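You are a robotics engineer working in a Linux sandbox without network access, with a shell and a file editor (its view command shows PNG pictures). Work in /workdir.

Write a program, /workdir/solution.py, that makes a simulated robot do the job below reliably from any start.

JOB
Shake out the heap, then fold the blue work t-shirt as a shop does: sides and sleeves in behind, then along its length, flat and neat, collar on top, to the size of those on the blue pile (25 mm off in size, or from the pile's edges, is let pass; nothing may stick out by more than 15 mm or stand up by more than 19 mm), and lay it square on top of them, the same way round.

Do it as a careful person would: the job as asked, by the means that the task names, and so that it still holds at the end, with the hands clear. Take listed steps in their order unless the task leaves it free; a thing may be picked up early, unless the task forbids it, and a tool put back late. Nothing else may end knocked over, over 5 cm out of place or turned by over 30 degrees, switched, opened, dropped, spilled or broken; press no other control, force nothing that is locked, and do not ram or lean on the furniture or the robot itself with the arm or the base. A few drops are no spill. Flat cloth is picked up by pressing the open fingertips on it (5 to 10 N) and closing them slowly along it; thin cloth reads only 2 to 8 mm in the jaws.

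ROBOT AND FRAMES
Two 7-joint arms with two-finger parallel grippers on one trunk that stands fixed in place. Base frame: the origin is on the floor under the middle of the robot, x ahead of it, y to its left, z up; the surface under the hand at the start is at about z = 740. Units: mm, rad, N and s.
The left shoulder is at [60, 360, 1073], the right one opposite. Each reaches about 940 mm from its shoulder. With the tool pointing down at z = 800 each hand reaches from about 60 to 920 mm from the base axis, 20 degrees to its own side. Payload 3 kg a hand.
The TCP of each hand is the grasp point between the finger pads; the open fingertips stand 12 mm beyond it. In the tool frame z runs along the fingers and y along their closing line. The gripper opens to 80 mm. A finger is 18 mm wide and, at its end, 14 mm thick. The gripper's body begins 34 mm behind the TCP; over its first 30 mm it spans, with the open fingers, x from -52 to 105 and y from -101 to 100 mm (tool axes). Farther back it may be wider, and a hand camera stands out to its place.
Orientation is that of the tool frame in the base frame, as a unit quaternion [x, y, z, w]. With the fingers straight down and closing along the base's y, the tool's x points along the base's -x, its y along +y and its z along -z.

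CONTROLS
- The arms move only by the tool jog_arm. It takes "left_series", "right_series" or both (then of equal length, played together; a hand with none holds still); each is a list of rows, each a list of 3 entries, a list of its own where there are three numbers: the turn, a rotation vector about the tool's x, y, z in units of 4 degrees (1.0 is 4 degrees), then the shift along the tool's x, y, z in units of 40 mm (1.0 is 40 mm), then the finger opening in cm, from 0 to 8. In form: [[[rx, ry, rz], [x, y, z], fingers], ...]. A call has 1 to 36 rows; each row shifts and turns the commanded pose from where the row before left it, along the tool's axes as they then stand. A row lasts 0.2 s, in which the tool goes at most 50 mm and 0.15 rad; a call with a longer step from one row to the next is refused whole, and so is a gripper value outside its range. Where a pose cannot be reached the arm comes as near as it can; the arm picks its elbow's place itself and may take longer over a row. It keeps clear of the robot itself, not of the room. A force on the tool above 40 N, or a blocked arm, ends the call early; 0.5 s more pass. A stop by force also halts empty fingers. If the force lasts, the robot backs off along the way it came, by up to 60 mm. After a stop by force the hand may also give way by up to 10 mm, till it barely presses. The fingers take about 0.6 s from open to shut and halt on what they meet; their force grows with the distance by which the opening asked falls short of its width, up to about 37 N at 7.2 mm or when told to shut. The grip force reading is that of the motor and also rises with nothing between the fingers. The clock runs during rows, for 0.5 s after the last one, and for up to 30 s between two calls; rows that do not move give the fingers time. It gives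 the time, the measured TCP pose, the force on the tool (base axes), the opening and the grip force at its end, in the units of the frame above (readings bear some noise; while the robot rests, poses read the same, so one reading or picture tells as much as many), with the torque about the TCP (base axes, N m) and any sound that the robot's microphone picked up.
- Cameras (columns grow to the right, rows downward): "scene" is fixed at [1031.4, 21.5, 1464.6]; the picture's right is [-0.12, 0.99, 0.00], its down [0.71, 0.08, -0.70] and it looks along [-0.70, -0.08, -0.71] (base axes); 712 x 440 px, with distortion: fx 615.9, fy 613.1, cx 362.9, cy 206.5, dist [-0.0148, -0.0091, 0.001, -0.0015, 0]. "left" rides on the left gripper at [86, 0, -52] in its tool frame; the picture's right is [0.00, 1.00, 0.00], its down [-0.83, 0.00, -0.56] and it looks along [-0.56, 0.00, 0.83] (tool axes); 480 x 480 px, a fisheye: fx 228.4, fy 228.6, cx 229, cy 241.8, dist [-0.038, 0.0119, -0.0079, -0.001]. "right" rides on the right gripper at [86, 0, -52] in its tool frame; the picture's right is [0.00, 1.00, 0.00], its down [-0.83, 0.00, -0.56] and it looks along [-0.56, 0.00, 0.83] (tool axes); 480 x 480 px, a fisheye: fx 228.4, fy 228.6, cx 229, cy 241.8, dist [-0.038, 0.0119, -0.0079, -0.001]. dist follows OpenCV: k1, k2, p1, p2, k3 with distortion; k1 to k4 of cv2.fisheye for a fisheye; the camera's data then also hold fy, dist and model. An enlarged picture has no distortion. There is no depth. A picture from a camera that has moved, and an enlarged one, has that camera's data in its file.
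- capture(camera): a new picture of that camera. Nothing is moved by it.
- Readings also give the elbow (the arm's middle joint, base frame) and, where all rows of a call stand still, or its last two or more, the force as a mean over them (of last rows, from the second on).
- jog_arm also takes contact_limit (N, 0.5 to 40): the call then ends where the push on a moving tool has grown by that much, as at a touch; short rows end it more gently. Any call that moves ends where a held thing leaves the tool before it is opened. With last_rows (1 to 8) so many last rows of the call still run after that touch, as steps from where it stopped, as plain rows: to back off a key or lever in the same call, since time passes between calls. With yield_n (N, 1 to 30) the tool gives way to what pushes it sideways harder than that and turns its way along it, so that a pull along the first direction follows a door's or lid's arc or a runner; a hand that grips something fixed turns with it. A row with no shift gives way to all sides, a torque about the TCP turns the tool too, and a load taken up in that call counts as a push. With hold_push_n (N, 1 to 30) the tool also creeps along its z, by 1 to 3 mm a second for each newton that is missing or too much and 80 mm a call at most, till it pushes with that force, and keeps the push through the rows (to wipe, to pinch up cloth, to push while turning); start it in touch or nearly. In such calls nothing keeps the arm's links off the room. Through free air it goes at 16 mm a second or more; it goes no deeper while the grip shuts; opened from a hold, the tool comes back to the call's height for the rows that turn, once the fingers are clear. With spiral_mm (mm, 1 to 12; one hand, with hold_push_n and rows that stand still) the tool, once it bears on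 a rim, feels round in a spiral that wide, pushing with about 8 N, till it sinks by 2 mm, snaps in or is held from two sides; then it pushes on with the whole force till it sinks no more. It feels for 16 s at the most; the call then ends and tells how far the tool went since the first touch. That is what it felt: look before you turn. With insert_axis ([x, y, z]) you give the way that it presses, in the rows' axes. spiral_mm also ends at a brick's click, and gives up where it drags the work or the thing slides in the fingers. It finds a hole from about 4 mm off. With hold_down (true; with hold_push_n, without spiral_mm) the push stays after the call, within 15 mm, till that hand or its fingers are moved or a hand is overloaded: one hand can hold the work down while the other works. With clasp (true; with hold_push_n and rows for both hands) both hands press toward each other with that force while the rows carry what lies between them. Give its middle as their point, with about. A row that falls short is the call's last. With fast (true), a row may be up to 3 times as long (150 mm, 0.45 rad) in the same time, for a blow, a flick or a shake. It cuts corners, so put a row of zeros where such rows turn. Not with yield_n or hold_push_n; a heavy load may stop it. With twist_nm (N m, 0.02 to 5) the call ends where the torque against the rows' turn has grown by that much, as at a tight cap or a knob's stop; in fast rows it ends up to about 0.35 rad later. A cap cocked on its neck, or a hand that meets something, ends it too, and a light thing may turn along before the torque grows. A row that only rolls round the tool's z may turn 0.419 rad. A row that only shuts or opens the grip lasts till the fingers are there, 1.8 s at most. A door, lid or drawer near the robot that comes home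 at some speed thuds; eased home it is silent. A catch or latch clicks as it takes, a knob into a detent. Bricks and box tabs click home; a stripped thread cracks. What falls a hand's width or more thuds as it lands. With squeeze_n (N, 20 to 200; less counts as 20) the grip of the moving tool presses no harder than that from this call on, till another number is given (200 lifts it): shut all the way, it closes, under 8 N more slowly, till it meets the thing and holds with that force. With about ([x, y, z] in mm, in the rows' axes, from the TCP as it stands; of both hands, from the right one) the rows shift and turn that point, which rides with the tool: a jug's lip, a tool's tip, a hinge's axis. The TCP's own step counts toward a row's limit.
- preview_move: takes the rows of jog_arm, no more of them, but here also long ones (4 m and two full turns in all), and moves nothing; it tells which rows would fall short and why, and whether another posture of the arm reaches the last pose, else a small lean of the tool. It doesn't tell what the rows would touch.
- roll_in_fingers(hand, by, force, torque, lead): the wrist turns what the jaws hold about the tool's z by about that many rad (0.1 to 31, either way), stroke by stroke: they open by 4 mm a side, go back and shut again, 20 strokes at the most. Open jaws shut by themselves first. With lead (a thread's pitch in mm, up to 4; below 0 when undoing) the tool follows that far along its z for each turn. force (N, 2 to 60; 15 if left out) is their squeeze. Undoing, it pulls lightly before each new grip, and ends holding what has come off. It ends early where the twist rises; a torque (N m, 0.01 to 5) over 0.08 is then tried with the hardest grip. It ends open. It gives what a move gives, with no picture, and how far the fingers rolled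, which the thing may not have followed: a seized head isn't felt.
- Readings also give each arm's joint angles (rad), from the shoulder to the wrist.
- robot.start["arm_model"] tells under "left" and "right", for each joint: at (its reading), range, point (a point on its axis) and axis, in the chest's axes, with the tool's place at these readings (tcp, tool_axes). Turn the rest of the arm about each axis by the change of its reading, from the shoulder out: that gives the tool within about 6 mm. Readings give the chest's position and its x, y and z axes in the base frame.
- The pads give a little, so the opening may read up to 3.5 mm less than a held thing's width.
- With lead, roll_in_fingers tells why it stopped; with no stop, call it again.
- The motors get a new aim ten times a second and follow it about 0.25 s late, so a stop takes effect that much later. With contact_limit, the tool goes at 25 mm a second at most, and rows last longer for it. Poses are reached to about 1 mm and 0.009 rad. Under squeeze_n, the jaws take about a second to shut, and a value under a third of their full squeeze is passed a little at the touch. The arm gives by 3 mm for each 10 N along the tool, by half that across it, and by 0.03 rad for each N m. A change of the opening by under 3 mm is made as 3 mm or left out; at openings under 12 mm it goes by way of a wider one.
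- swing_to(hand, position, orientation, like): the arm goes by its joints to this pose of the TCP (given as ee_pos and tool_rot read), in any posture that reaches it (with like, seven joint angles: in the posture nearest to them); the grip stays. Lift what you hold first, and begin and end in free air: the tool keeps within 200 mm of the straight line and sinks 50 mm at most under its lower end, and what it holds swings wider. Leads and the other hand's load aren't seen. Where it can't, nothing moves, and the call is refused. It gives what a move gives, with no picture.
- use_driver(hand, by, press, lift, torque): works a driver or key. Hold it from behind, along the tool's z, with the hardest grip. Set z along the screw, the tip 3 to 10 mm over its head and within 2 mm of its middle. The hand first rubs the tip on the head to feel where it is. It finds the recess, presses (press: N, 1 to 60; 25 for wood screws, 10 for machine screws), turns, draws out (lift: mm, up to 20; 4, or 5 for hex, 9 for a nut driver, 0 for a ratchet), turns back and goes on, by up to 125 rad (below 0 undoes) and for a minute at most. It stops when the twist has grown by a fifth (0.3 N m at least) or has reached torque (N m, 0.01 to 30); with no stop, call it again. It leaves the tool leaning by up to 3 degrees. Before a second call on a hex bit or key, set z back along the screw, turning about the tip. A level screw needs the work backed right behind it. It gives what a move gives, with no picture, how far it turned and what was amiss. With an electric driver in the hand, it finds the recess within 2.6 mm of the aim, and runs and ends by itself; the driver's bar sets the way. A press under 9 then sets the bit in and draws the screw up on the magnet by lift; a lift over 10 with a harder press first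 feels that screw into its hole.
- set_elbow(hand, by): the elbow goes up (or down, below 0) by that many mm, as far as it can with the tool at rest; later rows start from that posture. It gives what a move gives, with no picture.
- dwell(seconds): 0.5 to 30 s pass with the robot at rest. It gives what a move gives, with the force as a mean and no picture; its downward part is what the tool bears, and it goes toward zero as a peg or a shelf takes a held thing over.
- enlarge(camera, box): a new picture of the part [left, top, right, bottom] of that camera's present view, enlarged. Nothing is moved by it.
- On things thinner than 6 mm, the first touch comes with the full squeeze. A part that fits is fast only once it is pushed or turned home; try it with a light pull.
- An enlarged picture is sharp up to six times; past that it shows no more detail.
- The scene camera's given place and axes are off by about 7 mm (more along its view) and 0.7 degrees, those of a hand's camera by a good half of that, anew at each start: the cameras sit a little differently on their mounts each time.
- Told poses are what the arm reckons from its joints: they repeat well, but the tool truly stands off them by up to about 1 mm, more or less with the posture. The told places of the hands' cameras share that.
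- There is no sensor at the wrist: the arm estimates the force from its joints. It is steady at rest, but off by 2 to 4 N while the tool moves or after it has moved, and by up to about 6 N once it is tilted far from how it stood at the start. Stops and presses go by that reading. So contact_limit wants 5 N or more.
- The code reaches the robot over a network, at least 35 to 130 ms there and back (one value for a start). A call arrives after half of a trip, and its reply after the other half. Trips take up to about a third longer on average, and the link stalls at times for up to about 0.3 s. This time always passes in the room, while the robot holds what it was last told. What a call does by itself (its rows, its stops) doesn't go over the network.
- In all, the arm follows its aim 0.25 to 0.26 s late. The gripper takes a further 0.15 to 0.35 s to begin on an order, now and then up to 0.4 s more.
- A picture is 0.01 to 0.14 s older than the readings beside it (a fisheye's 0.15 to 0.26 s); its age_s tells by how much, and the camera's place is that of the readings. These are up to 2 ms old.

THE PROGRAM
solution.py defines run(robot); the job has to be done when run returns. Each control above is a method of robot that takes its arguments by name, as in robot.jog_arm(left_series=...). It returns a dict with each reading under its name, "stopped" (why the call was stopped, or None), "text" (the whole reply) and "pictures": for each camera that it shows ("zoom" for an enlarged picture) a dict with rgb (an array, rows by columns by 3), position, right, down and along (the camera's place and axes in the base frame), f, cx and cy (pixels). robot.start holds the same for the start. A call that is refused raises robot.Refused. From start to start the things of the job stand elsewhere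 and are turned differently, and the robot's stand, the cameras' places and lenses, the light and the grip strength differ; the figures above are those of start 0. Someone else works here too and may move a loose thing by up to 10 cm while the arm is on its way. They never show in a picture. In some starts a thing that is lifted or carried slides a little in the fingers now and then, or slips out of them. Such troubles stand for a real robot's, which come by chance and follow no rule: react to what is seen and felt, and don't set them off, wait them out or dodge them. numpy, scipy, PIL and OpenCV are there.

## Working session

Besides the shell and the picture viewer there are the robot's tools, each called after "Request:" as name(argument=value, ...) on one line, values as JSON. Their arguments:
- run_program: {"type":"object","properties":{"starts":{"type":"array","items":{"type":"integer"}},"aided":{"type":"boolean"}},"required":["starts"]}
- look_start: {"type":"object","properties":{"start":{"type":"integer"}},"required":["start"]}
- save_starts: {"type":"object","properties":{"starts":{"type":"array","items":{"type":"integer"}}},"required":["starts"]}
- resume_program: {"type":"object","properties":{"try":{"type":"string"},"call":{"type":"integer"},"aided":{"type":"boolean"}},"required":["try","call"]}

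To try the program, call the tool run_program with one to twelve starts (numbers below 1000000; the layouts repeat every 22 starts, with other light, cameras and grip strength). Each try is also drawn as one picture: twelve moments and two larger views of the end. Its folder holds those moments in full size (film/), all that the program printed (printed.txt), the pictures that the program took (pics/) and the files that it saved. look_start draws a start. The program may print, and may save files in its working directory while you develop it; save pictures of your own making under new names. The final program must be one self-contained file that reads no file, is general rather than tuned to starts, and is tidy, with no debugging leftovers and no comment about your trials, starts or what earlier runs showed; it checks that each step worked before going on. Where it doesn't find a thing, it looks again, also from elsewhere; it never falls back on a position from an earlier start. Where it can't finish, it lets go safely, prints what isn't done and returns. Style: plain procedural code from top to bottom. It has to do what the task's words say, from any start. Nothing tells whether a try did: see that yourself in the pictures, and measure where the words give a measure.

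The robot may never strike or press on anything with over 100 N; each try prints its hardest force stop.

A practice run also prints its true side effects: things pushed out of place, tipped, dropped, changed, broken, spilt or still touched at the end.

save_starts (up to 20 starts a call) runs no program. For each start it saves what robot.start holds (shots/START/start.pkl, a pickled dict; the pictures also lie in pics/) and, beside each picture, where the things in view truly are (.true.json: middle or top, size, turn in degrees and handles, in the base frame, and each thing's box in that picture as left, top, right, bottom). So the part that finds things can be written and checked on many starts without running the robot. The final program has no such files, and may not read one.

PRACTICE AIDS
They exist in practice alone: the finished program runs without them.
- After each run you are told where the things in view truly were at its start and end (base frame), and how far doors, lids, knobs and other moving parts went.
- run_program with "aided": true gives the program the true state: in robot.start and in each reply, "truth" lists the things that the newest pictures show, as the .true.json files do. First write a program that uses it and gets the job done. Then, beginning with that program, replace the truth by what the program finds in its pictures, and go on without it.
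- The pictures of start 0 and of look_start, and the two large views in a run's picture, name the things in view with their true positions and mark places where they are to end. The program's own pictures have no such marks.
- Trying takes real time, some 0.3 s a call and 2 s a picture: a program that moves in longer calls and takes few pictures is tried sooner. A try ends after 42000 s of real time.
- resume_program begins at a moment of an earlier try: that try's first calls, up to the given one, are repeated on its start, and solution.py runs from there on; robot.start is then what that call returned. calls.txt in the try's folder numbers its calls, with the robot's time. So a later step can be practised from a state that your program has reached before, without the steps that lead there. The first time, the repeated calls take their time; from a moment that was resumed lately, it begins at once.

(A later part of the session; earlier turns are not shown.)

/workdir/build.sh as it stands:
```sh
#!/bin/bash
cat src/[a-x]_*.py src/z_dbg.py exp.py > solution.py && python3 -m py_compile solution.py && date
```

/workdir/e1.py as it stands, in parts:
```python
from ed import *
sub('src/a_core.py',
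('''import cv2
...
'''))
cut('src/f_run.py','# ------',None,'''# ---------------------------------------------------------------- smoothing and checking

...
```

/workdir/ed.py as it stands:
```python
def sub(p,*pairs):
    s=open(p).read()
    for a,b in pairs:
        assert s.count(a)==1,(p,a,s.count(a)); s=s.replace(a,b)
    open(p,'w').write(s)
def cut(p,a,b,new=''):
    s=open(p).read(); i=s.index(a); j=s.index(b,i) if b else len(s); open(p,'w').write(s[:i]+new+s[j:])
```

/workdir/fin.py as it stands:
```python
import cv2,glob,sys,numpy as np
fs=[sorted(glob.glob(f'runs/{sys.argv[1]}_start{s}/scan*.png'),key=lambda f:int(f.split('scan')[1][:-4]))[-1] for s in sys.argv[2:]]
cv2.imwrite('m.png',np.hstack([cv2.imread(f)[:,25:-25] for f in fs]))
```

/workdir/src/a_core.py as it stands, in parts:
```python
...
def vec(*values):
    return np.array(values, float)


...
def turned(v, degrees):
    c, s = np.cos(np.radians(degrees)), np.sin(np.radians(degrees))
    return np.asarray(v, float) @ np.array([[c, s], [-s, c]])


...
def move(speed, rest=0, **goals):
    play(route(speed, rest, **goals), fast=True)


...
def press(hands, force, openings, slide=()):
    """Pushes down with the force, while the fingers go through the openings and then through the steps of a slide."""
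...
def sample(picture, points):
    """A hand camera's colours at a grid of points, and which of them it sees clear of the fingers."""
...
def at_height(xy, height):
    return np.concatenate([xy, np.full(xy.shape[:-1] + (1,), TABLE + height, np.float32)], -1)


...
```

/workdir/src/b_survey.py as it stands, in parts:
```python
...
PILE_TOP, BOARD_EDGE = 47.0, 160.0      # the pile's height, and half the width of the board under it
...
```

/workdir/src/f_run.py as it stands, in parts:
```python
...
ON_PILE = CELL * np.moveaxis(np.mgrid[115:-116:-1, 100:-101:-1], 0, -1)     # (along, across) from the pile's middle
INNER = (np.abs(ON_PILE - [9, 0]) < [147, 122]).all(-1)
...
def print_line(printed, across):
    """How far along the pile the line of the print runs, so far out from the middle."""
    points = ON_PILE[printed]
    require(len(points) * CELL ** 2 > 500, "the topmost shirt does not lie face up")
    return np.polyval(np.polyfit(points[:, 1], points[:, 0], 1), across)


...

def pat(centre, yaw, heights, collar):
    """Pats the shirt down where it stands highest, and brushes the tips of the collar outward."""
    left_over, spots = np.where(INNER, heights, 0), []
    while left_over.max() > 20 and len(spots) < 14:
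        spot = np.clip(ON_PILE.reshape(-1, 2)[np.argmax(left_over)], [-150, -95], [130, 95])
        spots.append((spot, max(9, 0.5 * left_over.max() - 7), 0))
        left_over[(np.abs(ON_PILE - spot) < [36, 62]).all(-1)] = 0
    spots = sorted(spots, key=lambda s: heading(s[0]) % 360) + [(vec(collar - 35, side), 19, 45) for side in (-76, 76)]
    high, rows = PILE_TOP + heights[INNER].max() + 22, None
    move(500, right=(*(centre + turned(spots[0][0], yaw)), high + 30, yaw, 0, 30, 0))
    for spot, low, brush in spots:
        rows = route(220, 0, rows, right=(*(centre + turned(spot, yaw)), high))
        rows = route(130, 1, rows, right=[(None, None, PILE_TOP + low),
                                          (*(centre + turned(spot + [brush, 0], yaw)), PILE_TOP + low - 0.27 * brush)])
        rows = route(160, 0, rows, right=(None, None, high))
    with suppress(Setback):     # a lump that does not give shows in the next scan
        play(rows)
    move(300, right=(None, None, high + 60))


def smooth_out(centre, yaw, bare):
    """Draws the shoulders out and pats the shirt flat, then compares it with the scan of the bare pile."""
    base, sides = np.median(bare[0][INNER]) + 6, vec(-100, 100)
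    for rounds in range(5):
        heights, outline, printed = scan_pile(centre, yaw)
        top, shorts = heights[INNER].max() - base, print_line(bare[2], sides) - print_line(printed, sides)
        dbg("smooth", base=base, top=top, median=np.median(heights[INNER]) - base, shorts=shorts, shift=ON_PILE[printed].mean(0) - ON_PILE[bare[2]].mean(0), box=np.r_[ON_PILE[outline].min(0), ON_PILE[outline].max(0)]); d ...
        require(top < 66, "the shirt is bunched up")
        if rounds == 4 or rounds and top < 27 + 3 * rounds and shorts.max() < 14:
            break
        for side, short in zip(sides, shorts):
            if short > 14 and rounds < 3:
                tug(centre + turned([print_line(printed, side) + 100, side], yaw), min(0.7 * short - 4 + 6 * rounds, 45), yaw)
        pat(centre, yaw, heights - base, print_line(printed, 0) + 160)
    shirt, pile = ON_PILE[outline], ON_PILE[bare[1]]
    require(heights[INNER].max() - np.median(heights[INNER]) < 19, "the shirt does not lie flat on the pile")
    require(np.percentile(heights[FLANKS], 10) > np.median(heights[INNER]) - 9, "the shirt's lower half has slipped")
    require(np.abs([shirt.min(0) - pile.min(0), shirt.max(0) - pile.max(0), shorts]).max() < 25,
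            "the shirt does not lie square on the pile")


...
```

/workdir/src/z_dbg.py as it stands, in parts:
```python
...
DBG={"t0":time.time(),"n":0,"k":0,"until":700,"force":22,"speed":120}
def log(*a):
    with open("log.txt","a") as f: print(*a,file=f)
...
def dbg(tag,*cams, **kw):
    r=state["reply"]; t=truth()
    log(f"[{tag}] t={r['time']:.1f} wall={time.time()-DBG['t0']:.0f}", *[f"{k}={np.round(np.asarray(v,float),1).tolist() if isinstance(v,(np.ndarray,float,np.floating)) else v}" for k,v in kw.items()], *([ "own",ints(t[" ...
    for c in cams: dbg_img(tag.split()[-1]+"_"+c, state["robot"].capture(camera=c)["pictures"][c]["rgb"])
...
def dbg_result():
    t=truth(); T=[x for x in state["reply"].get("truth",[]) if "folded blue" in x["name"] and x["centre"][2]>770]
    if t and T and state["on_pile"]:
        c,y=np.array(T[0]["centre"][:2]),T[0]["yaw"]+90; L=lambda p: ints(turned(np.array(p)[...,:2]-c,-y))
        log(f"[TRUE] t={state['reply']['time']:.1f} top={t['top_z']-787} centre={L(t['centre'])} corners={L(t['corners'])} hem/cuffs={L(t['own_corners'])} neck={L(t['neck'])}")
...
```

View /workdir/m1.png

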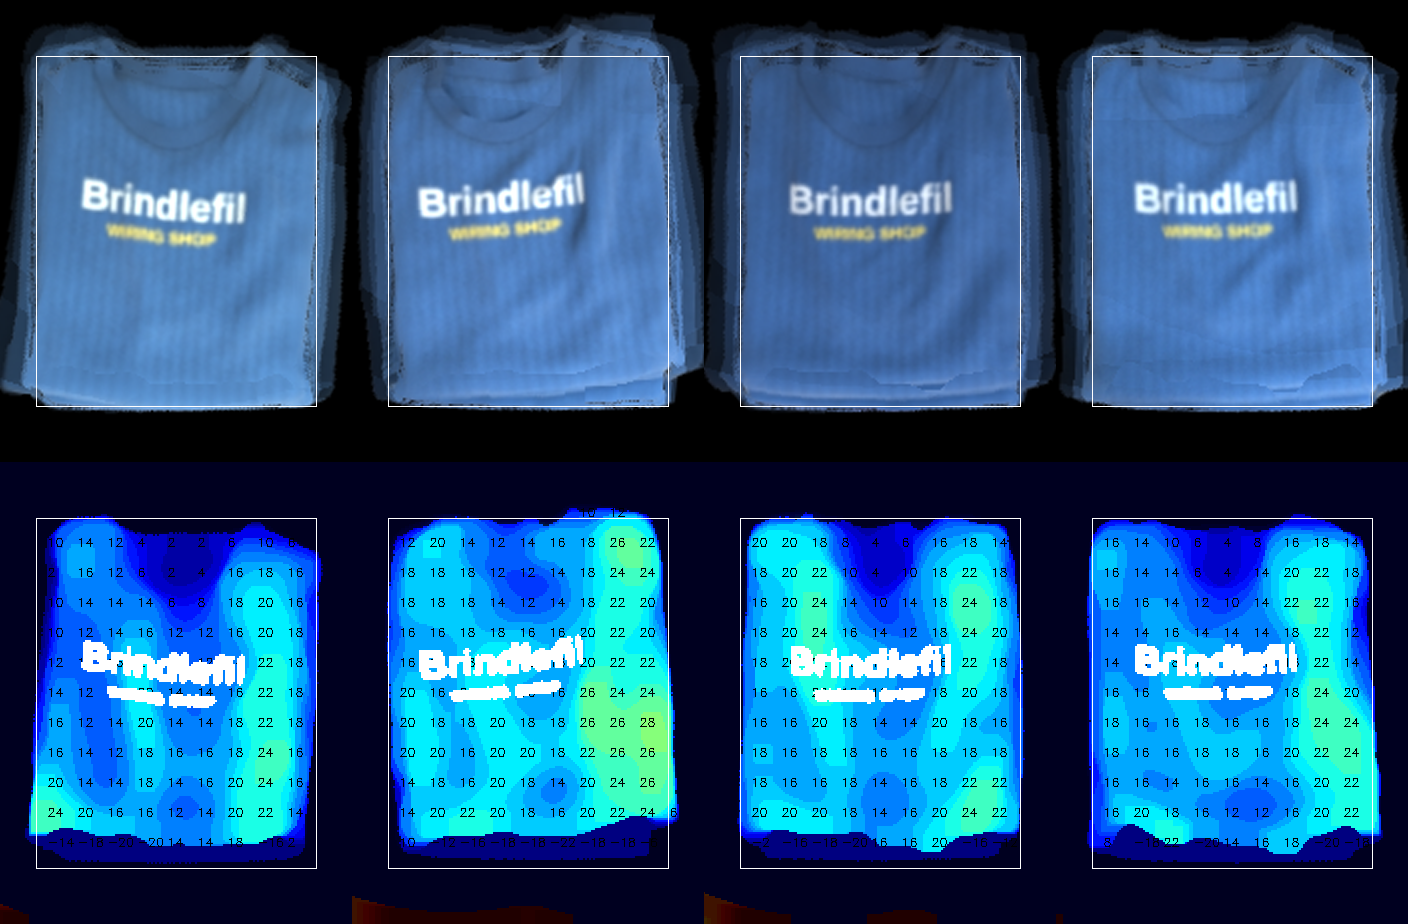

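View /workdir/m.png

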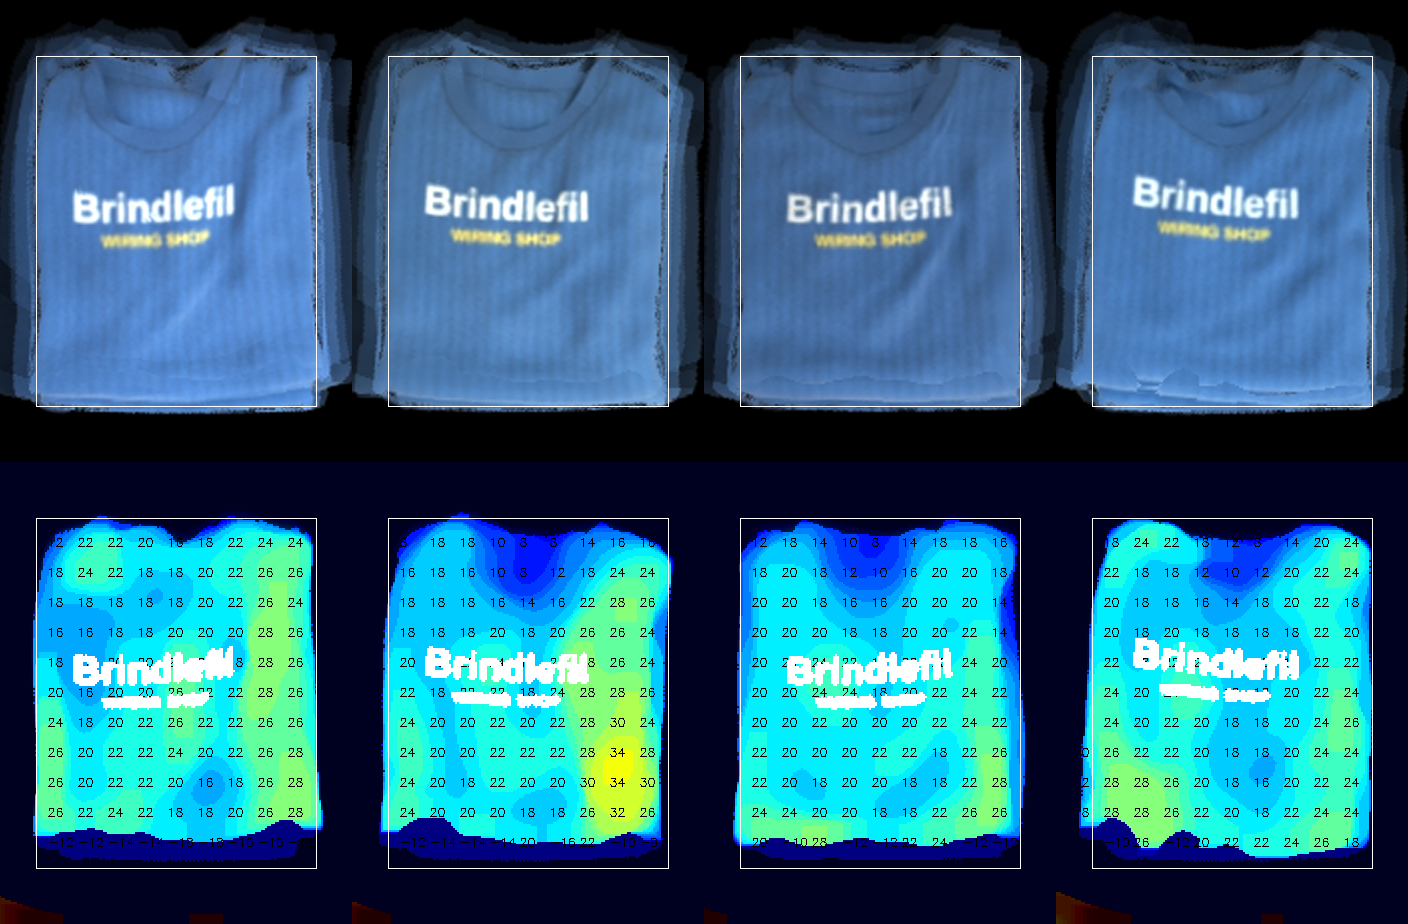

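```bash
cd /workdir && cat raw.py; cat > t22.py <<'E'
import sys,pickle,cv2,numpy as np
exec(open('src/a_core.py').read())
# t22.py run_startK:scan ...  -> collar close-ups from views
rows=[]
for a in sys.argv[1:]:
    d,n=a.split(':'); P,c,tr,yaw=pickle.load(open(f'runs/{d}/views_pile{n}.pkl','rb'))
    g=np.moveaxis(np.mgrid[215:60:-0.65,165:-165:-0.65],0,-1)
    row=[]
    for k in (1,3,5):
        im=sample(dict(P[k],rgb=P[k]['raw']),at_height(c+turned(g,yaw),65))[0][...,::-1]
        im=np.clip((im.astype(float)-20)*1.6,0,255).astype('u1').copy(); cv2.putText(im,a+f' v{k}',(3,14),0,0.45,(0,255,255),1); row.append(im)
    rows.append(np.hstack(row))
cv2.imwrite('m.png',np.vstack(rows))
E
python3 t22.py 039_start34:2 039_start34:3 039_start30:2 039_start30:3 039_start26:2 039_start25:2
```

```text
import cv2,glob,sys,pickle,numpy as np
rows=[]
for a in sys.argv[1:]:
    d,n=a.split(':'); f=sorted(glob.glob(f'runs/{d}/views_pile*.pkl'))[int(n)]
    P=pickle.load(open(f,'rb'))[0]; ims=[]
    for k in (0,2,3,5):
        im=np.clip(P[k]['raw'][::-1,::-1,::-1]*1.35,0,255).astype('u1'); im=im[110:400,60:440] if k<3 else im[170:460,60:440]
        im=cv2.resize(im,None,fx=1.3,fy=1.3,interpolation=cv2.INTER_CUBIC); cv2.putText(im,a,(5,18),0,0.6,(0,0,255),2); ims.append(im)
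    rows.append(np.hstack(ims))
cv2.imwrite('m2.png',np.vstack(rows))
```

View /workdir/m.png

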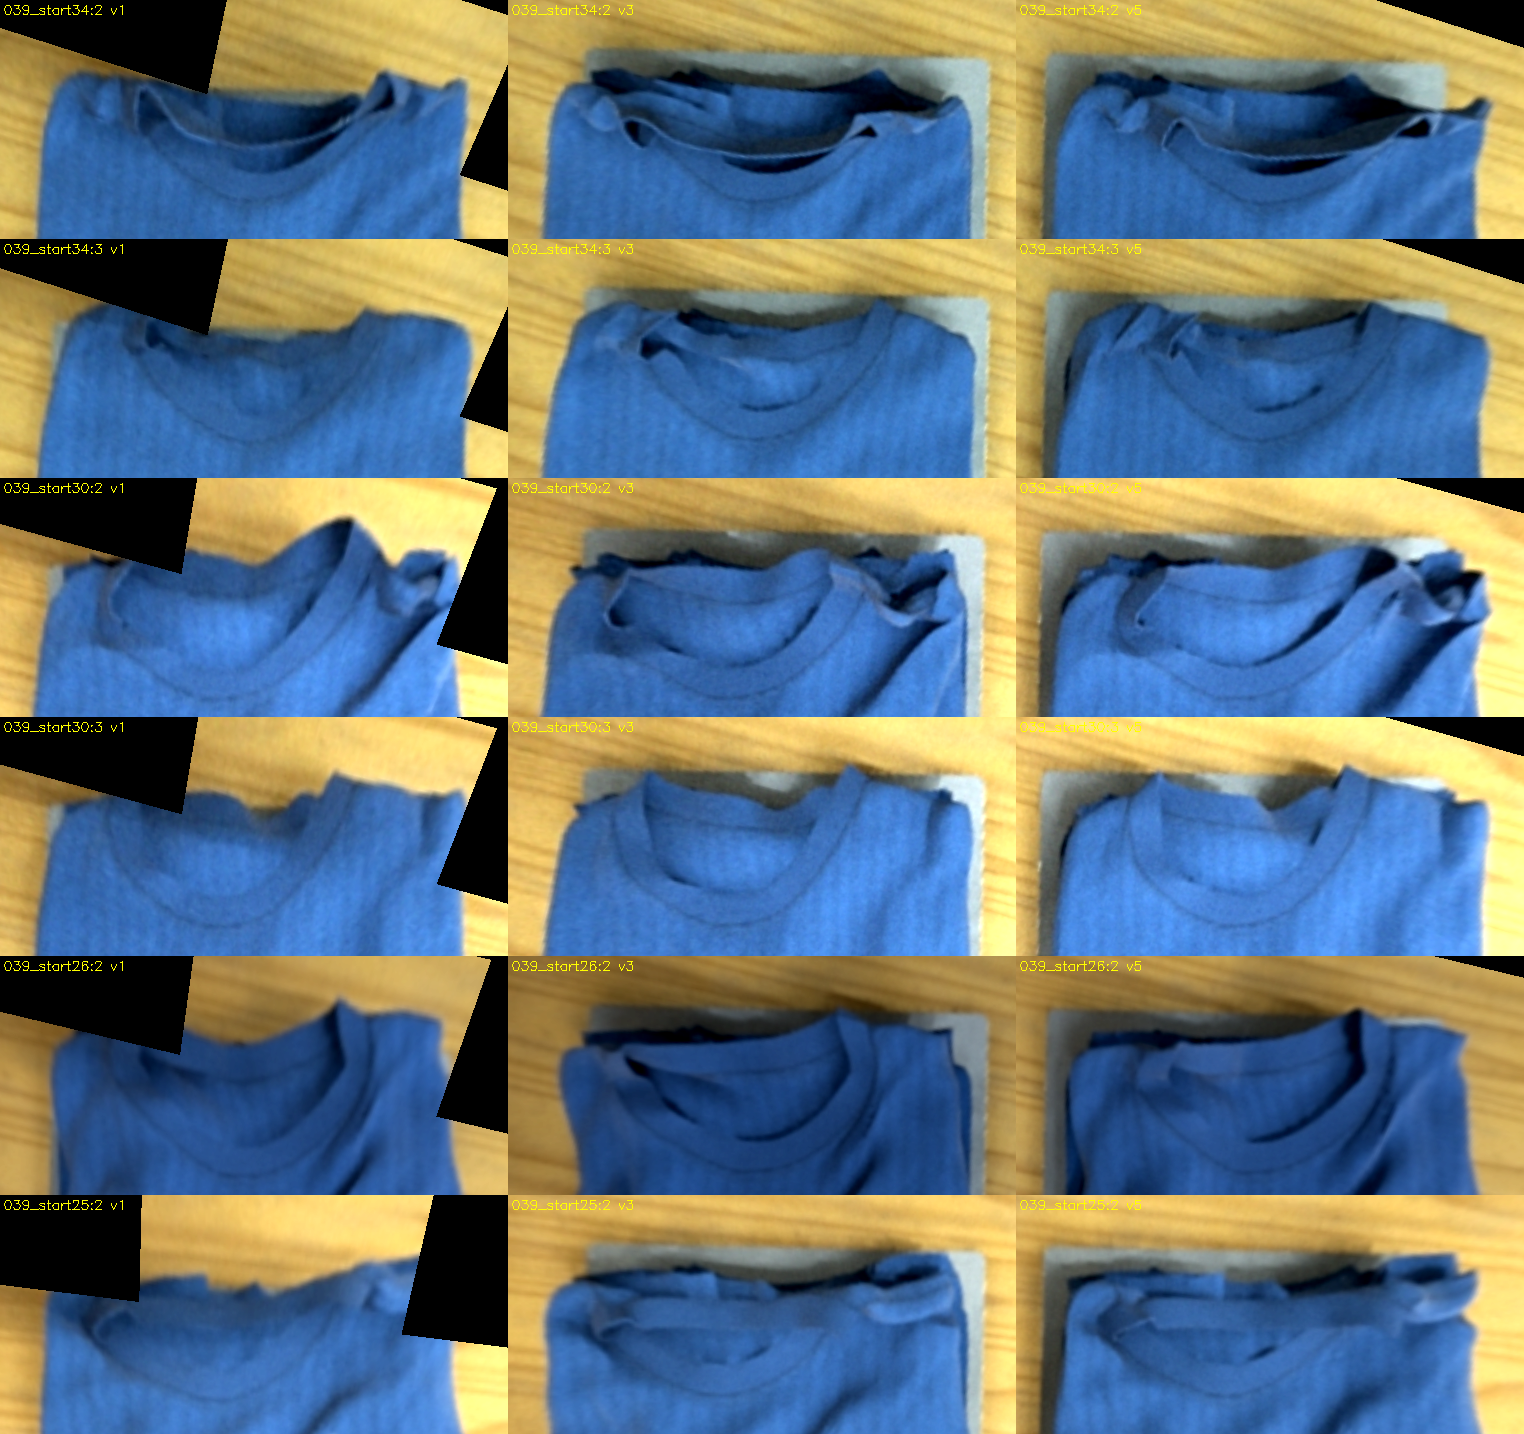

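```bash
cd /workdir && for s in 24 26 30 34; do grep -E "^\[(third|laid|open|facedown|strip|packet)" runs/039_start$s/log.txt | sed -E 's/^(\[[a-z]*\]).* top ([0-9.]*) open (.*)/\1 \2 \3/' | tr '\n' ' '; echo; done; python3 - <<'E'
import pickle
P,c,tr,yaw=pickle.load(open('/workdir/runs/039_start31/views_pile4.pkl','rb'))
for t in tr: print(t)
E
grep -n "smooth" -A6 runs/039_start31/log.txt | cut -c1-150 | head -30
```

```text
[third] 989.0 0.43 [laid] 802.0 0.73 [open] 774.0 0.76 [laid] 771.0 0.74 [open] 765.0 0.74 [laid] 775.0 0.73 [facedown] 768.0 0.74 [strip] 770.0 0.53 [packet] 792.0 0.28 [packet] 792.0 0.28 
[third] 983.0 0.47 [laid] 793.0 0.77 [open] 770.0 0.8 [laid] 774.0 0.73 [open] 764.0 0.74 [laid] 776.0 0.74 [facedown] 770.0 0.75 [strip] 786.0 0.51 [packet] 784.0 0.27 [packet] 784.0 0.27 
[third] 978.0 0.46 [laid] 792.0 0.77 [open] 770.0 0.79 [laid] 766.0 0.75 [open] 766.0 0.76 [laid] 774.0 0.73 [facedown] 769.0 0.74 [strip] 778.0 0.53 [packet] 790.0 0.28 [packet] 790.0 0.28 
[third] 982.0 0.48 [laid] 798.0 0.79 [open] 774.0 0.81 [laid] 771.0 0.76 [open] 765.0 0.77 [laid] 774.0 0.74 [facedown] 768.0 0.75 [strip] 775.0 0.52 [packet] 775.0 0.27 [packet] 775.0 0.27 
{'name': 'blue work t-shirt', 'centre': [496.0, -392.0, 798.0], 'corners': [[317.0, -286.0, 809.0], [381.0, -550.0, 796.0], [683.0, -472.0, 789.0], [628.0, -226.0, 792.0]], 'top_z': 823.0, 'own_corners': [[648.0, -308.0, 795.0], [643.0, -457.0, 797.0], [532.0, -342.0, 797.0], [532.0, -437.0, 810.0]], 'lies_open': 0.27, 'neck': [657.0, -353.0, 796.0]}
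{'name': 'folded blue t-shirt', 'centre': [504.0, -388.0, 777.0], 'size': [286.0, 372.0, 20.0], 'yaw': -75.0, 'tilt': 0, 'foot_top_z': [768.0, 787.0]}
{'name': 'folded blue t-shirt', 'centre': [516.0, -378.0, 757.0], 'size': [286.0, 372.0, 20.0], 'yaw': -77.0, 'tilt': 0, 'foot_top_z': [744.0, 770.0]}
{'name': 'shirt board', 'centre': [510.0, -382.0, 744.0], 'size': [320.0, 390.0, 8.0], 'yaw': -76.0, 'tilt': 0, 'foot_top_z': [740.0, 748.0]}
150:[smooth] t=272.5 wall=2712 base=49.0 top=40.0 median=20.0 shorts=[4.5, -5.3] shift=[1.2, 23.8] box=[-166.0, -136.0, 178.0, 150.0] own [[647, -307,
151-[TRUE] t=272.5 top=47.0 centre=[-9, -2] corners=[[-153, 148], [-164, -126], [147, -132], [162, 122]] hem/cuffs=[[159, 41], [121, -98], [39, 37], [
152-   jog t=275.2 rows=2 | r [604, -279, 892] err=[0, 0, 1] 0.2deg F=[-1, 0, -1] w=30.3 q=[0.1, 0.3, 0.1, 2.2, -0.0, 0.7, -0.1] 
153-   jog t=283.1 rows=137 | r [429, -310, 860] err=[1, -1, -1] 0.1deg F=[0, -2, -2] w=29.6 q=[0.0, -0.1, 0.1, 2.8, 0.0, 0.4, -0.1] 
154-   jog t=290.9 rows=137 | r [396, -502, 860] err=[0, 0, -1] 0.2deg F=[1, -2, -1] w=29.6 q=[-0.2, -0.1, -0.2, 2.8, -0.0, 0.4, -0.6] 
155-   jog t=298.7 rows=137 | r [609, -448, 810] err=[0, 0, 2] 0.2deg F=[-1, -1, 4] w=29.6 q=[-0.1, 0.5, -0.1, 2.2, 0.1, 0.5, -0.5] 
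156-   jog t=305.1 rows=137 | r [660, -267, 862] err=[0, -1, 0] 0.2deg F=[1, 0, -1] w=29.6 q=[0.2, 0.5, -0.0, 2.0, 0.0, 0.7, -0.1] 
--
164:[smooth] t=314.5 wall=3205 base=49.0 top=32.0 median=18.0 shorts=[4.2, -4.5] shift=[0.9, 23.3] box=[-168.0, -144.0, 182.0, 150.0] own [[648, -308,
165-[TRUE] t=314.5 top=37.0 centre=[-9, -2] corners=[[-154, 147], [-161, -126], [146, -132], [161, 123]] hem/cuffs=[[160, 40], [117, -102], [39, 37], 
166-   jog t=317.1 rows=3 | r [444, -306, 884] err=[0, 0, 1] 0.3deg F=[1, 0, -1] w=30.3 q=[0.2, -0.1, -0.0, 2.8, -0.0, 0.5, -0.1] 
167-   jog t=325.0 rows=106 | r [460, -486, 810] err=[0, 0, 2] 0.3deg F=[-2, 0, 8] w=30.3 q=[0.1, 0.2, -0.3, 2.6, 0.3, 0.3, -0.8] 
168-   jog t=332.8 rows=106 | r [540, -424, 852] err=[0, -1, -1] 0.1deg F=[0, -1, -1] w=30.6 q=[0.2, 0.2, -0.3, 2.5, 0.2, 0.5, -0.5] 
169-   jog t=340.2 rows=106 | r [659, -266, 852] err=[0, 0, -1] 0.4deg F=[0, 0, -2] w=30.6 q=[0.4, 0.5, -0.2, 2.0, 0.2, 0.7, -0.2] 
170-   jog t=341.0 rows=1 | r [661, -266, 914] err=[1, 0, 1] 0.2deg F=[0, 0, -1] w=30.6 q=[0.4, 0.4, -0.3, 2.0, 0.1, 0.8, -0.2] 
--
177:[smooth] t=349.9 wall=3652 base=49.0 top=32.0 median=18.0 shorts=[4.8, -4.1] shift=[0.4, 22.3] box=[-168.0, -146.0, 180.0, 148.0] own [[648, -308,
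178-[TRUE] t=349.9 top=36.0 centre=[-9, -2] corners=[[-154, 147], [-161, -125], [151, -127], [162, 124]] hem/cuffs=[[160, 40], [116, -103], [39, 37], 
179-   jog t=352.6 rows=4 | r [572, -389, 1109] err=[0, 0, 0] 0.3deg F=[0, -1, 0] w=79.9 q=[0.4, -0.0, -0.5, 1.9, -0.0, 1.4, -0.0] 
180-[pile] t=352.6 wall=3654 centre=[502.5, -384.3] yaw=13.3 size=[340.9, 279.0] true=[([504, -388, 777], 15.0), ([516, -378, 757], 13.0), ([510, -382
181-   jog t=356.4 rows=0 | r [459, -199, 929] err=[0, 0, 0] 0.0deg F=[0, 0, 1] w=79.9 q=[2.2, 0.4, -1.7, 2.6, 0.4, 0.7, 1.5] 
182-   jog t=357.1 rows=1 | r [459, -199, 929] err=[0, 0, 0] 0.2deg F=[0, 0, 1] w=79.9 q=[2.2, 0.4, -1.7, 2.6, 0.4, 0.7, 1.5] 
183-   jog t=358.6 rows=4 | r [459, -199, 770] err=[0, 1, 0] 0.1deg F=[0, 1, 0] w=79.9 q=[1.3, 0.6, -0.7, 2.5, 0.7, 0.3, 1.3] 
```

```bash
cd /workdir && cp -r src old/src039 && python3 - <<'E'
from ed import *
sub('src/f_run.py',
('''def pat(centre, yaw, heights, collar):
    """Pats the shirt down where it stands highest, and brushes the tips of the collar outward."""''','''def pat(centre, yaw, heights, collar, strokes):
    """Pats the shirt down where it stands highest, and brushes the collar outward at so far from its middle."""'''),
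('''[(vec(collar - 35, side), 19, 45) for side in (-76, 76)]''','''[(vec(collar - 35, side), 19, 45) for side in strokes]'''),
('''if rounds == 4 or rounds and top < 27 + 3 * rounds and shorts.max() < 14:''','''if rounds == 4 or rounds > 1 and top < 25 + 3 * rounds and shorts.max() < 14:'''),
('''pat(centre, yaw, heights - base, print_line(printed, 0) + 160)''','''pat(centre, yaw, heights - base, print_line(printed, 0) + 160, (-98, -22, 54, 98) if rounds % 2 else (-76, 0, 76))'''))
E
cat > exp.py <<'E'
real_smooth=smooth_out
def smooth_out(centre,yaw,bare):
    real_smooth(centre,yaw,bare)
    base=np.median(bare[0][INNER])+6
    def scan(tag):
        heights,outline,printed=scan_pile(centre,yaw)
        dbg("smooth "+tag, top=heights[INNER].max()-base, median=np.median(heights[INNER])-base, box=np.r_[ON_PILE[outline].min(0), ON_PILE[outline].max(0)]); dbg_result()
        return heights-base
    h=DBG["last"]-base
    left_over=np.where(INNER,h,0)
    for _ in range(5):
        spot=np.clip(ON_PILE.reshape(-1,2)[np.argmax(cv2.GaussianBlur(left_over,(0,0),4))],[-150,-112],[140,112])
        left_over[(np.abs(ON_PILE-spot)<[30,40]).all(-1)]=0
        move(400,right=[(*(centre+turned(spot,yaw)),PILE_TOP+55,yaw,0,14,0)])
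        move(120,right=(None,None,PILE_TOP+11))
        press(["right"],20,[14]*6)
        move(200,right=(None,None,PILE_TOP+55))
    scan("deep")
real_scan=scan_pile
def scan_pile(c,y):
    r=real_scan(c,y); DBG["last"]=r[0]; return r
E
./build.sh
```

```text
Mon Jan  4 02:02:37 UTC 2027
```

Request:
run_program(starts=[34,31,28,29,35,38,40,43], aided=true)

```text
start 34: the program ran to its end; ended at 479 s after 247 calls; force stops 0; side effects: none; picture: runs/040_start34/film.png
truly, at the start (base frame, mm): blue work t-shirt middle [588.0, -65.0, 784.0], its own corners (two of the hem, then the upper outer ends) [[561.0, 26.0, 745.0], [609.0, -72.0, 742.0], [446.0, -11.0, 752.0], [634.0, 14.0, 741.0]], the middle of its top edge [577.0, -180.0, 744.0], 12% lying open
truly, at the end (base frame, mm): blue work t-shirt middle [562.0, -778.0, 797.0], its own corners (two of the hem, then the upper outer ends) [[714.0, -717.0, 794.0], [717.0, -811.0, 799.0], [590.0, -719.0, 799.0], [588.0, -829.0, 801.0]], the middle of its top edge [729.0, -764.0, 794.0], 27% lying open; folded blue t-shirt middle [577.0, -775.0, 777.0], turned -84.0 degrees; folded blue t-shirt middle [592.0, -763.0, 757.0], turned -87.0 degrees; shirt board middle [583.0, -770.0, 744.0], turned -85.0 degrees

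start 31: the program ran to its end; ended at 420 s after 231 calls; force stops 0; side effects: none; picture: runs/040_start31/film.png
truly, at the start (base frame, mm): blue work t-shirt middle [555.0, 3.0, 784.0], its own corners (two of the hem, then the upper outer ends) [[566.0, 97.0, 744.0], [571.0, -12.0, 742.0], [445.0, 108.0, 752.0], [628.0, 57.0, 741.0]], the middle of its top edge [501.0, -100.0, 744.0], 12% lying open
truly, at the end (base frame, mm): blue work t-shirt middle [548.0, -754.0, 797.0], its own corners (two of the hem, then the upper outer ends) [[705.0, -718.0, 793.0], [701.0, -800.0, 801.0], [585.0, -702.0, 803.0], [574.0, -805.0, 802.0]], the middle of its top edge [716.0, -757.0, 792.0], 28% lying open; folded blue t-shirt middle [559.0, -747.0, 777.0], turned -90.0 degrees; folded blue t-shirt middle [575.0, -744.0, 757.0], turned -92.0 degrees; shirt board middle [565.0, -743.0, 744.0], turned -91.0 degrees

start 28: the program ran to its end; ended at 445 s after 228 calls; force stops 0; side effects: none; picture: runs/040_start28/film.png
truly, at the start (base frame, mm): blue work t-shirt middle [607.0, -18.0, 784.0], its own corners (two of the hem, then the upper outer ends) [[615.0, 77.0, 744.0], [624.0, -32.0, 742.0], [494.0, 84.0, 752.0], [678.0, 39.0, 741.0]], the middle of its top edge [556.0, -121.0, 744.0], 12% lying open
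truly, at the end (base frame, mm): blue work t-shirt middle [542.0, -800.0, 798.0], its own corners (two of the hem, then the upper outer ends) [[707.0, -745.0, 795.0], [650.0, -896.0, 797.0], [579.0, -747.0, 798.0], [562.0, -843.0, 804.0]], the middle of its top edge [709.0, -802.0, 795.0], 27% lying open; folded blue t-shirt middle [554.0, -798.0, 777.0], turned -84.0 degrees; folded blue t-shirt middle [568.0, -786.0, 757.0], turned -87.0 degrees; shirt board middle [560.0, -793.0, 744.0], turned -86.0 degrees

start 29: the program ran to its end; ended at 439 s after 237 calls; force stops 0; side effects: none; picture: runs/040_start29/film.png
truly, at the start (base frame, mm): blue work t-shirt middle [611.0, 58.0, 784.0], its own corners (two of the hem, then the upper outer ends) [[607.0, 153.0, 744.0], [630.0, 47.0, 742.0], [486.0, 144.0, 752.0], [674.0, 124.0, 741.0]], the middle of its top edge [574.0, -51.0, 744.0], 12% lying open
truly, at the end (base frame, mm): blue work t-shirt middle [553.0, -704.0, 798.0], its own corners (two of the hem, then the upper outer ends) [[716.0, -661.0, 794.0], [710.0, -763.0, 798.0], [579.0, -650.0, 796.0], [589.0, -755.0, 800.0]], the middle of its top edge [718.0, -717.0, 795.0], 27% lying open; folded blue t-shirt middle [569.0, -702.0, 777.0], turned -92.0 degrees; folded blue t-shirt middle [586.0, -701.0, 757.0], turned -94.0 degrees; shirt board middle [576.0, -698.0, 744.0], turned -93.0 degrees

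start 35: the program ran to its end; ended at 456 s after 237 calls; force stops 2, the hardest at 49 N; side effects: none; picture: runs/040_start35/film.png
truly, at the start (base frame, mm): blue work t-shirt middle [493.0, 9.0, 784.0], its own corners (two of the hem, then the upper outer ends) [[479.0, 103.0, 744.0], [513.0, -1.0, 742.0], [360.0, 81.0, 752.0], [549.0, 81.0, 741.0]], the middle of its top edge [468.0, -104.0, 744.0], 12% lying open
truly, at the end (base frame, mm): blue work t-shirt middle [456.0, -692.0, 797.0], its own corners (two of the hem, then the upper outer ends) [[601.0, -631.0, 793.0], [611.0, -745.0, 795.0], [496.0, -633.0, 798.0], [466.0, -744.0, 801.0]], the middle of its top edge [617.0, -662.0, 795.0], 27% lying open; folded blue t-shirt middle [470.0, -713.0, 777.0], turned -84.0 degrees; folded blue t-shirt middle [484.0, -701.0, 757.0], turned -87.0 degrees; shirt board middle [476.0, -708.0, 744.0], turned -85.0 degrees

start 38: the program ran to its end; ended at 496 s after 248 calls; force stops 0; side effects: none; picture: runs/040_start38/film.png
truly, at the start (base frame, mm): blue work t-shirt middle [675.0, 2.0, 784.0], its own corners (two of the hem, then the upper outer ends) [[701.0, 94.0, 744.0], [689.0, -15.0, 742.0], [583.0, 122.0, 752.0], [756.0, 45.0, 741.0]], the middle of its top edge [606.0, -91.0, 744.0], 12% lying open
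truly, at the end (base frame, mm): blue work t-shirt middle [608.0, -694.0, 798.0], its own corners (two of the hem, then the upper outer ends) [[770.0, -643.0, 793.0], [758.0, -786.0, 797.0], [644.0, -710.0, 792.0], [623.0, -753.0, 801.0]], the middle of its top edge [770.0, -709.0, 796.0], 27% lying open; folded blue t-shirt middle [614.0, -692.0, 777.0], turned -95.0 degrees; folded blue t-shirt middle [631.0, -695.0, 757.0], turned -98.0 degrees; shirt board middle [621.0, -689.0, 744.0], turned -96.0 degrees

start 40: the program ran to its end; ended at 452 s after 228 calls; force stops 0; side effects: none; picture: runs/040_start40/film.png
truly, at the start (base frame, mm): blue work t-shirt middle [532.0, -8.0, 784.0], its own corners (two of the hem, then the upper outer ends) [[505.0, 83.0, 744.0], [553.0, -15.0, 742.0], [390.0, 44.0, 752.0], [578.0, 71.0, 741.0]], the middle of its top edge [524.0, -123.0, 744.0], 12% lying open
truly, at the end (base frame, mm): blue work t-shirt middle [467.0, -780.0, 798.0], its own corners (two of the hem, then the upper outer ends) [[632.0, -731.0, 793.0], [603.0, -859.0, 797.0], [512.0, -744.0, 792.0], [485.0, -841.0, 802.0]], the middle of its top edge [632.0, -801.0, 795.0], 27% lying open; folded blue t-shirt middle [470.0, -775.0, 777.0], turned -96.0 degrees; folded blue t-shirt middle [486.0, -777.0, 757.0], turned -99.0 degrees; shirt board middle [477.0, -772.0, 744.0], turned -97.0 degrees

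start 43: the program ran to its end; ended at 432 s after 230 calls; force stops 0; side effects: none; picture: runs/040_start43/film.png
truly, at the start (base frame, mm): blue work t-shirt middle [605.0, 17.0, 784.0], its own corners (two of the hem, then the upper outer ends) [[609.0, 112.0, 745.0], [623.0, 3.0, 742.0], [488.0, 112.0, 752.0], [674.0, 77.0, 741.0]], the middle of its top edge [560.0, -90.0, 744.0], 12% lying open
truly, at the end (base frame, mm): blue work t-shirt middle [566.0, -715.0, 798.0], its own corners (two of the hem, then the upper outer ends) [[733.0, -692.0, 796.0], [685.0, -812.0, 801.0], [610.0, -682.0, 793.0], [541.0, -742.0, 796.0]], the middle of its top edge [731.0, -737.0, 795.0], 28% lying open; folded blue t-shirt middle [573.0, -712.0, 777.0], turned -99.0 degrees; folded blue t-shirt middle [589.0, -711.0, 757.0], turned -102.0 degrees; shirt board middle [580.0, -709.0, 744.0], turned -100.0 degrees
```

```bash
cd /workdir && cat > sm2.sh <<'E'
#!/bin/bash
r=$1; shift
for s in "$@"; do echo == $s; grep -hE "^\[(TRUE|smooth|pushed|!!)|!!" runs/${r}_start$s/log.txt | grep -v "the held thing left" | sed -e 's/ own .*//; s/, /,/g; s/ wall=[0-9]*//; s/\([0-9]\)\.[0-9]\([], ]\)/\1\2/g; s/ q=[^ ]*//g; s/ hem.cuffs=[^ ]*//; s/ base=[0-9]*//' | awk '/^\[smooth/{printf "%s ",$0; getline; sub(/ t=[0-9]*/,""); print; next} /^\[TRUE/{next} {print}' | cut -c1-250;  head -5 runs/${r}_start$s/printed.txt; done
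E
chmod +x sm2.sh; ./sm2.sh 040 34 31 28 29 35 38 40 43; python3 fin.py 040 34 31 28 29; cp m.png m1.png; python3 fin.py 040 35 38 40 43
```

```text
== 34
[pushed] t=238 off=[1,2] yaw=17.4
[smooth] t=291 top=36 median=24 shorts=[7,2] shift=[-4,11] box=[-170,-138,168,146] [TRUE] top=43 centre=[-15,-2] corners=[[-155,144],[-164,-137],[146,-126],[150,130]] neck=[149,-7]
[smooth] t=333 top=32 median=20 shorts=[9,2] shift=[-5,14] box=[-172,-140,166,146] [TRUE] top=33 centre=[-15,-2] corners=[[-153,144],[-165,-136],[148,-128],[150,131]] neck=[152,-3]
[smooth] t=376 top=32 median=20 shorts=[7,-1] shift=[-3,12] box=[-172,-140,168,146] [TRUE] top=31 centre=[-15,-2] corners=[[-153,144],[-166,-135],[147,-128],[150,130]] neck=[152,-5]
[smooth] t=415 top=30 median=18 shorts=[6,-0] shift=[-2,11] box=[-172,-140,168,148] [TRUE] top=30 centre=[-15,-2] corners=[[-153,144],[-166,-135],[147,-128],[150,130]] neck=[153,-4]
[smooth deep] t=450 top=28 median=18 box=[-172,-142,170,146] [TRUE] top=31 centre=[-15,-2] corners=[[-153,144],[-167,-135],[147,-129],[150,130]] neck=[152,-3]
[pushed] t=475 off=[4,-8] yaw=4.6
== 31
[pushed] t=216 off=[2,1] yaw=15.3
[smooth] t=273 top=30 median=20 shorts=[1,0] shift=[-1,7] box=[-166,-148,178,140] [TRUE] top=39 centre=[-10,-7] corners=[[-162,139],[-155,-151],[152,-134],[147,125]] neck=[152,-11]
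[smooth] t=314 top=24 median=18 shorts=[1,0] shift=[-0,5] box=[-168,-148,172,140] [TRUE] top=31 centre=[-10,-7] corners=[[-162,139],[-156,-151],[152,-135],[146,128]] neck=[157,-9]
[smooth] t=352 top=22 median=16 shorts=[-1,-1] shift=[1,3] box=[-168,-148,172,140] [TRUE] top=30 centre=[-10,-7] corners=[[-162,138],[-156,-151],[154,-136],[146,128]] neck=[158,-9]
[smooth deep] t=390 top=22 median=18 box=[-168,-148,170,140] [TRUE] top=31 centre=[-10,-7] corners=[[-163,138],[-157,-150],[153,-135],[146,128]] neck=[157,-9]
[pushed] t=416 off=[8,-16] yaw=0.9
== 28
[pushed] t=232 off=[2,1] yaw=13.6
[smooth] t=290 top=36 median=24 shorts=[10,1] shift=[-5,5] box=[-170,-142,170,154] [TRUE] top=45 centre=[-12,0] corners=[[-154,153],[-174,-117],[133,-139],[165,107]] neck=[153,-10]
[smooth] t=334 top=32 median=20 shorts=[11,-4] shift=[-3,8] box=[-170,-152,180,154] [TRUE] top=35 centre=[-12,0] corners=[[-152,153],[-173,-118],[141,-139],[165,108]] neck=[155,-19]
[smooth] t=374 top=30 median=18 shorts=[12,-4] shift=[-3,6] box=[-172,-154,172,154] [TRUE] top=33 centre=[-13,-1] corners=[[-152,153],[-173,-118],[125,-153],[165,108]] neck=[154,-19]
[smooth deep] t=414 top=28 median=18 box=[-170,-154,174,154] [TRUE] top=32 centre=[-13,-1] corners=[[-154,153],[-172,-118],[125,-154],[164,109]] neck=[153,-19]
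[pushed] t=440 off=[5,-10] yaw=0.6
== 29
[pushed] t=226 off=[7,6] yaw=19.8
[smooth] t=282 top=40 median=24 shorts=[16,11] shift=[-14,10] box=[-172,-136,164,146] [TRUE] top=49 centre=[-18,-2] corners=[[-155,144],[-165,-125],[149,-141],[149,132]] neck=[147,-12]
[smooth] t=332 top=32 median=20 shorts=[8,13] shift=[-10,3] box=[-172,-140,164,146] [TRUE] top=35 centre=[-16,-1] corners=[[-153,145],[-165,-124],[148,-143],[149,134]] neck=[150,-10]
[smooth] t=377 top=30 median=20 shorts=[5,12] shift=[-8,0] box=[-172,-140,168,146] [TRUE] top=34 centre=[-16,-1] corners=[[-156,141],[-166,-125],[149,-144],[148,135]] neck=[149,-11]
[smooth deep] t=411 top=28 median=20 box=[-170,-140,170,146] [TRUE] top=33 centre=[-17,-2] corners=[[-156,141],[-163,-125],[149,-144],[148,135]] neck=[149,-11]
[pushed] t=434 off=[6,-8] yaw=-3.4
== 35
[pushed] t=244 off=[0,2] yaw=1.2
[smooth] t=297 top=36 median=22 shorts=[-6,-9] shift=[7,12] box=[-166,-142,180,144] [TRUE] top=49 centre=[0,0] corners=[[-150,145],[-148,-140],[167,-133],[168,132]] neck=[167,3]
[smooth] t=339 top=28 median=20 shorts=[-6,-8] shift=[7,13] box=[-168,-142,178,148] [TRUE] top=37 centre=[0,0] corners=[[-150,145],[-149,-140],[166,-134],[167,134]] neck=[167,3]
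[smooth] t=383 top=28 median=20 shorts=[-9,-8] shift=[8,9] box=[-166,-140,178,148] [TRUE] top=30 centre=[0,-1] corners=[[-149,145],[-150,-140],[165,-135],[166,134]] neck=[168,3]
   jog t=399 rows=0 | r [338,-483,810] err=[2,-1,0] 1.5deg F=[-6,5,20] w=13 !! stopped in row 4 (right hand): the force on the tool passed its limit at 41 N (the readings are from after the stop); the commanded pose is now the measured one
   jog t=413 rows=0 | r [432,-292,809] err=[0,0,0] 0.0deg F=[0,4,11] w=12 !! stopped (right hand): the force on the tool passed its limit at 49 N (the readings are from after the stop); the commanded pose is now the measured one
[smooth deep] t=426 top=38 median=22 box=[-166,-126,170,160] [TRUE] top=38 centre=[-13,22] corners=[[-162,162],[-156,-120],[156,-115],[150,163]] neck=[152,35]
[pushed] t=453 off=[0,3] yaw=6.0
== 38
[pushed] t=233 off=[5,4] yaw=19.2
[smooth] t=291 top=44 median=24 shorts=[0,-5] shift=[2,16] box=[-168,-142,172,148] [TRUE] top=45 centre=[-8,-2] corners=[[-148,143],[-155,-127],[147,-145],[154,137]] neck=[156,-3]
[smooth] t=336 top=34 median=22 shorts=[0,-8] shift=[4,16] box=[-168,-144,176,148] [TRUE] top=39 centre=[-7,-2] corners=[[-144,147],[-155,-125],[148,-145],[153,138]] neck=[156,-3]
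[smooth] t=381 top=32 median=20 shorts=[-0,-13] shift=[8,17] box=[-170,-144,180,150] [TRUE] top=35 centre=[-6,-2] corners=[[-144,147],[-155,-125],[148,-145],[153,137]] neck=[157,-3]
[smooth] t=423 top=32 median=20 shorts=[-1,-13] shift=[8,18] box=[-170,-142,180,150] [TRUE] top=34 centre=[-7,-2] corners=[[-145,148],[-156,-125],[146,-145],[153,137]] neck=[156,-3]
[smooth deep] t=465 top=32 median=20 box=[-168,-144,182,150] [TRUE] top=34 centre=[-6,-2] corners=[[-144,147],[-154,-126],[146,-145],[153,137]] neck=[157,-3]
[pushed] t=490 off=[5,-10] yaw=-7.2
== 40
[pushed] t=233 off=[2,2] yaw=2.4
[smooth] t=294 top=38 median=26 shorts=[-0,-5] shift=[3,15] box=[-168,-148,174,140] [TRUE] top=51 centre=[-3,-6] corners=[[-146,139],[-151,-148],[163,-132],[160,137]] neck=[164,-9]
[smooth] t=336 top=30 median=20 shorts=[-0,-6] shift=[3,14] box=[-170,-146,174,142] [TRUE] top=35 centre=[-3,-6] corners=[[-145,140],[-152,-147],[162,-134],[159,141]] neck=[163,-10]
[smooth] t=381 top=30 median=20 shorts=[-0,-8] shift=[4,14] box=[-170,-146,172,142] [TRUE] top=32 centre=[-3,-5] corners=[[-146,141],[-152,-146],[161,-134],[160,141]] neck=[164,-10]
[smooth deep] t=422 top=28 median=20 box=[-168,-146,172,142] [TRUE] top=32 centre=[-3,-5] corners=[[-147,141],[-152,-146],[161,-134],[159,142]] neck=[163,-10]
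[pushed] t=447 off=[2,-12] yaw=-6.3
== 43
[pushed] t=230 off=[5,3] yaw=14.6
[smooth] t=287 top=36 median=26 shorts=[-2,0] shift=[0,17] box=[-166,-150,180,138] [TRUE] top=39 centre=[-6,-4] corners=[[-161,138],[-147,-153],[167,-131],[159,130]] neck=[158,-2]
[smooth] t=328 top=30 median=20 shorts=[-3,3] shift=[-0,14] box=[-168,-150,174,144] [TRUE] top=33 centre=[-7,-3] corners=[[-161,138],[-147,-153],[166,-133],[158,131]] neck=[159,0]
[smooth] t=371 top=28 median=20 shorts=[-4,3] shift=[-0,14] box=[-168,-150,174,142] [TRUE] top=32 centre=[-6,-4] corners=[[-161,138],[-147,-153],[166,-135],[158,133]] neck=[160,1]
[smooth deep] t=404 top=28 median=20 box=[-168,-150,174,142] [TRUE] top=31 centre=[-7,-4] corners=[[-162,139],[-146,-154],[165,-134],[157,133]] neck=[160,1]
[pushed] t=427 off=[9,-17] yaw=-8.6
```

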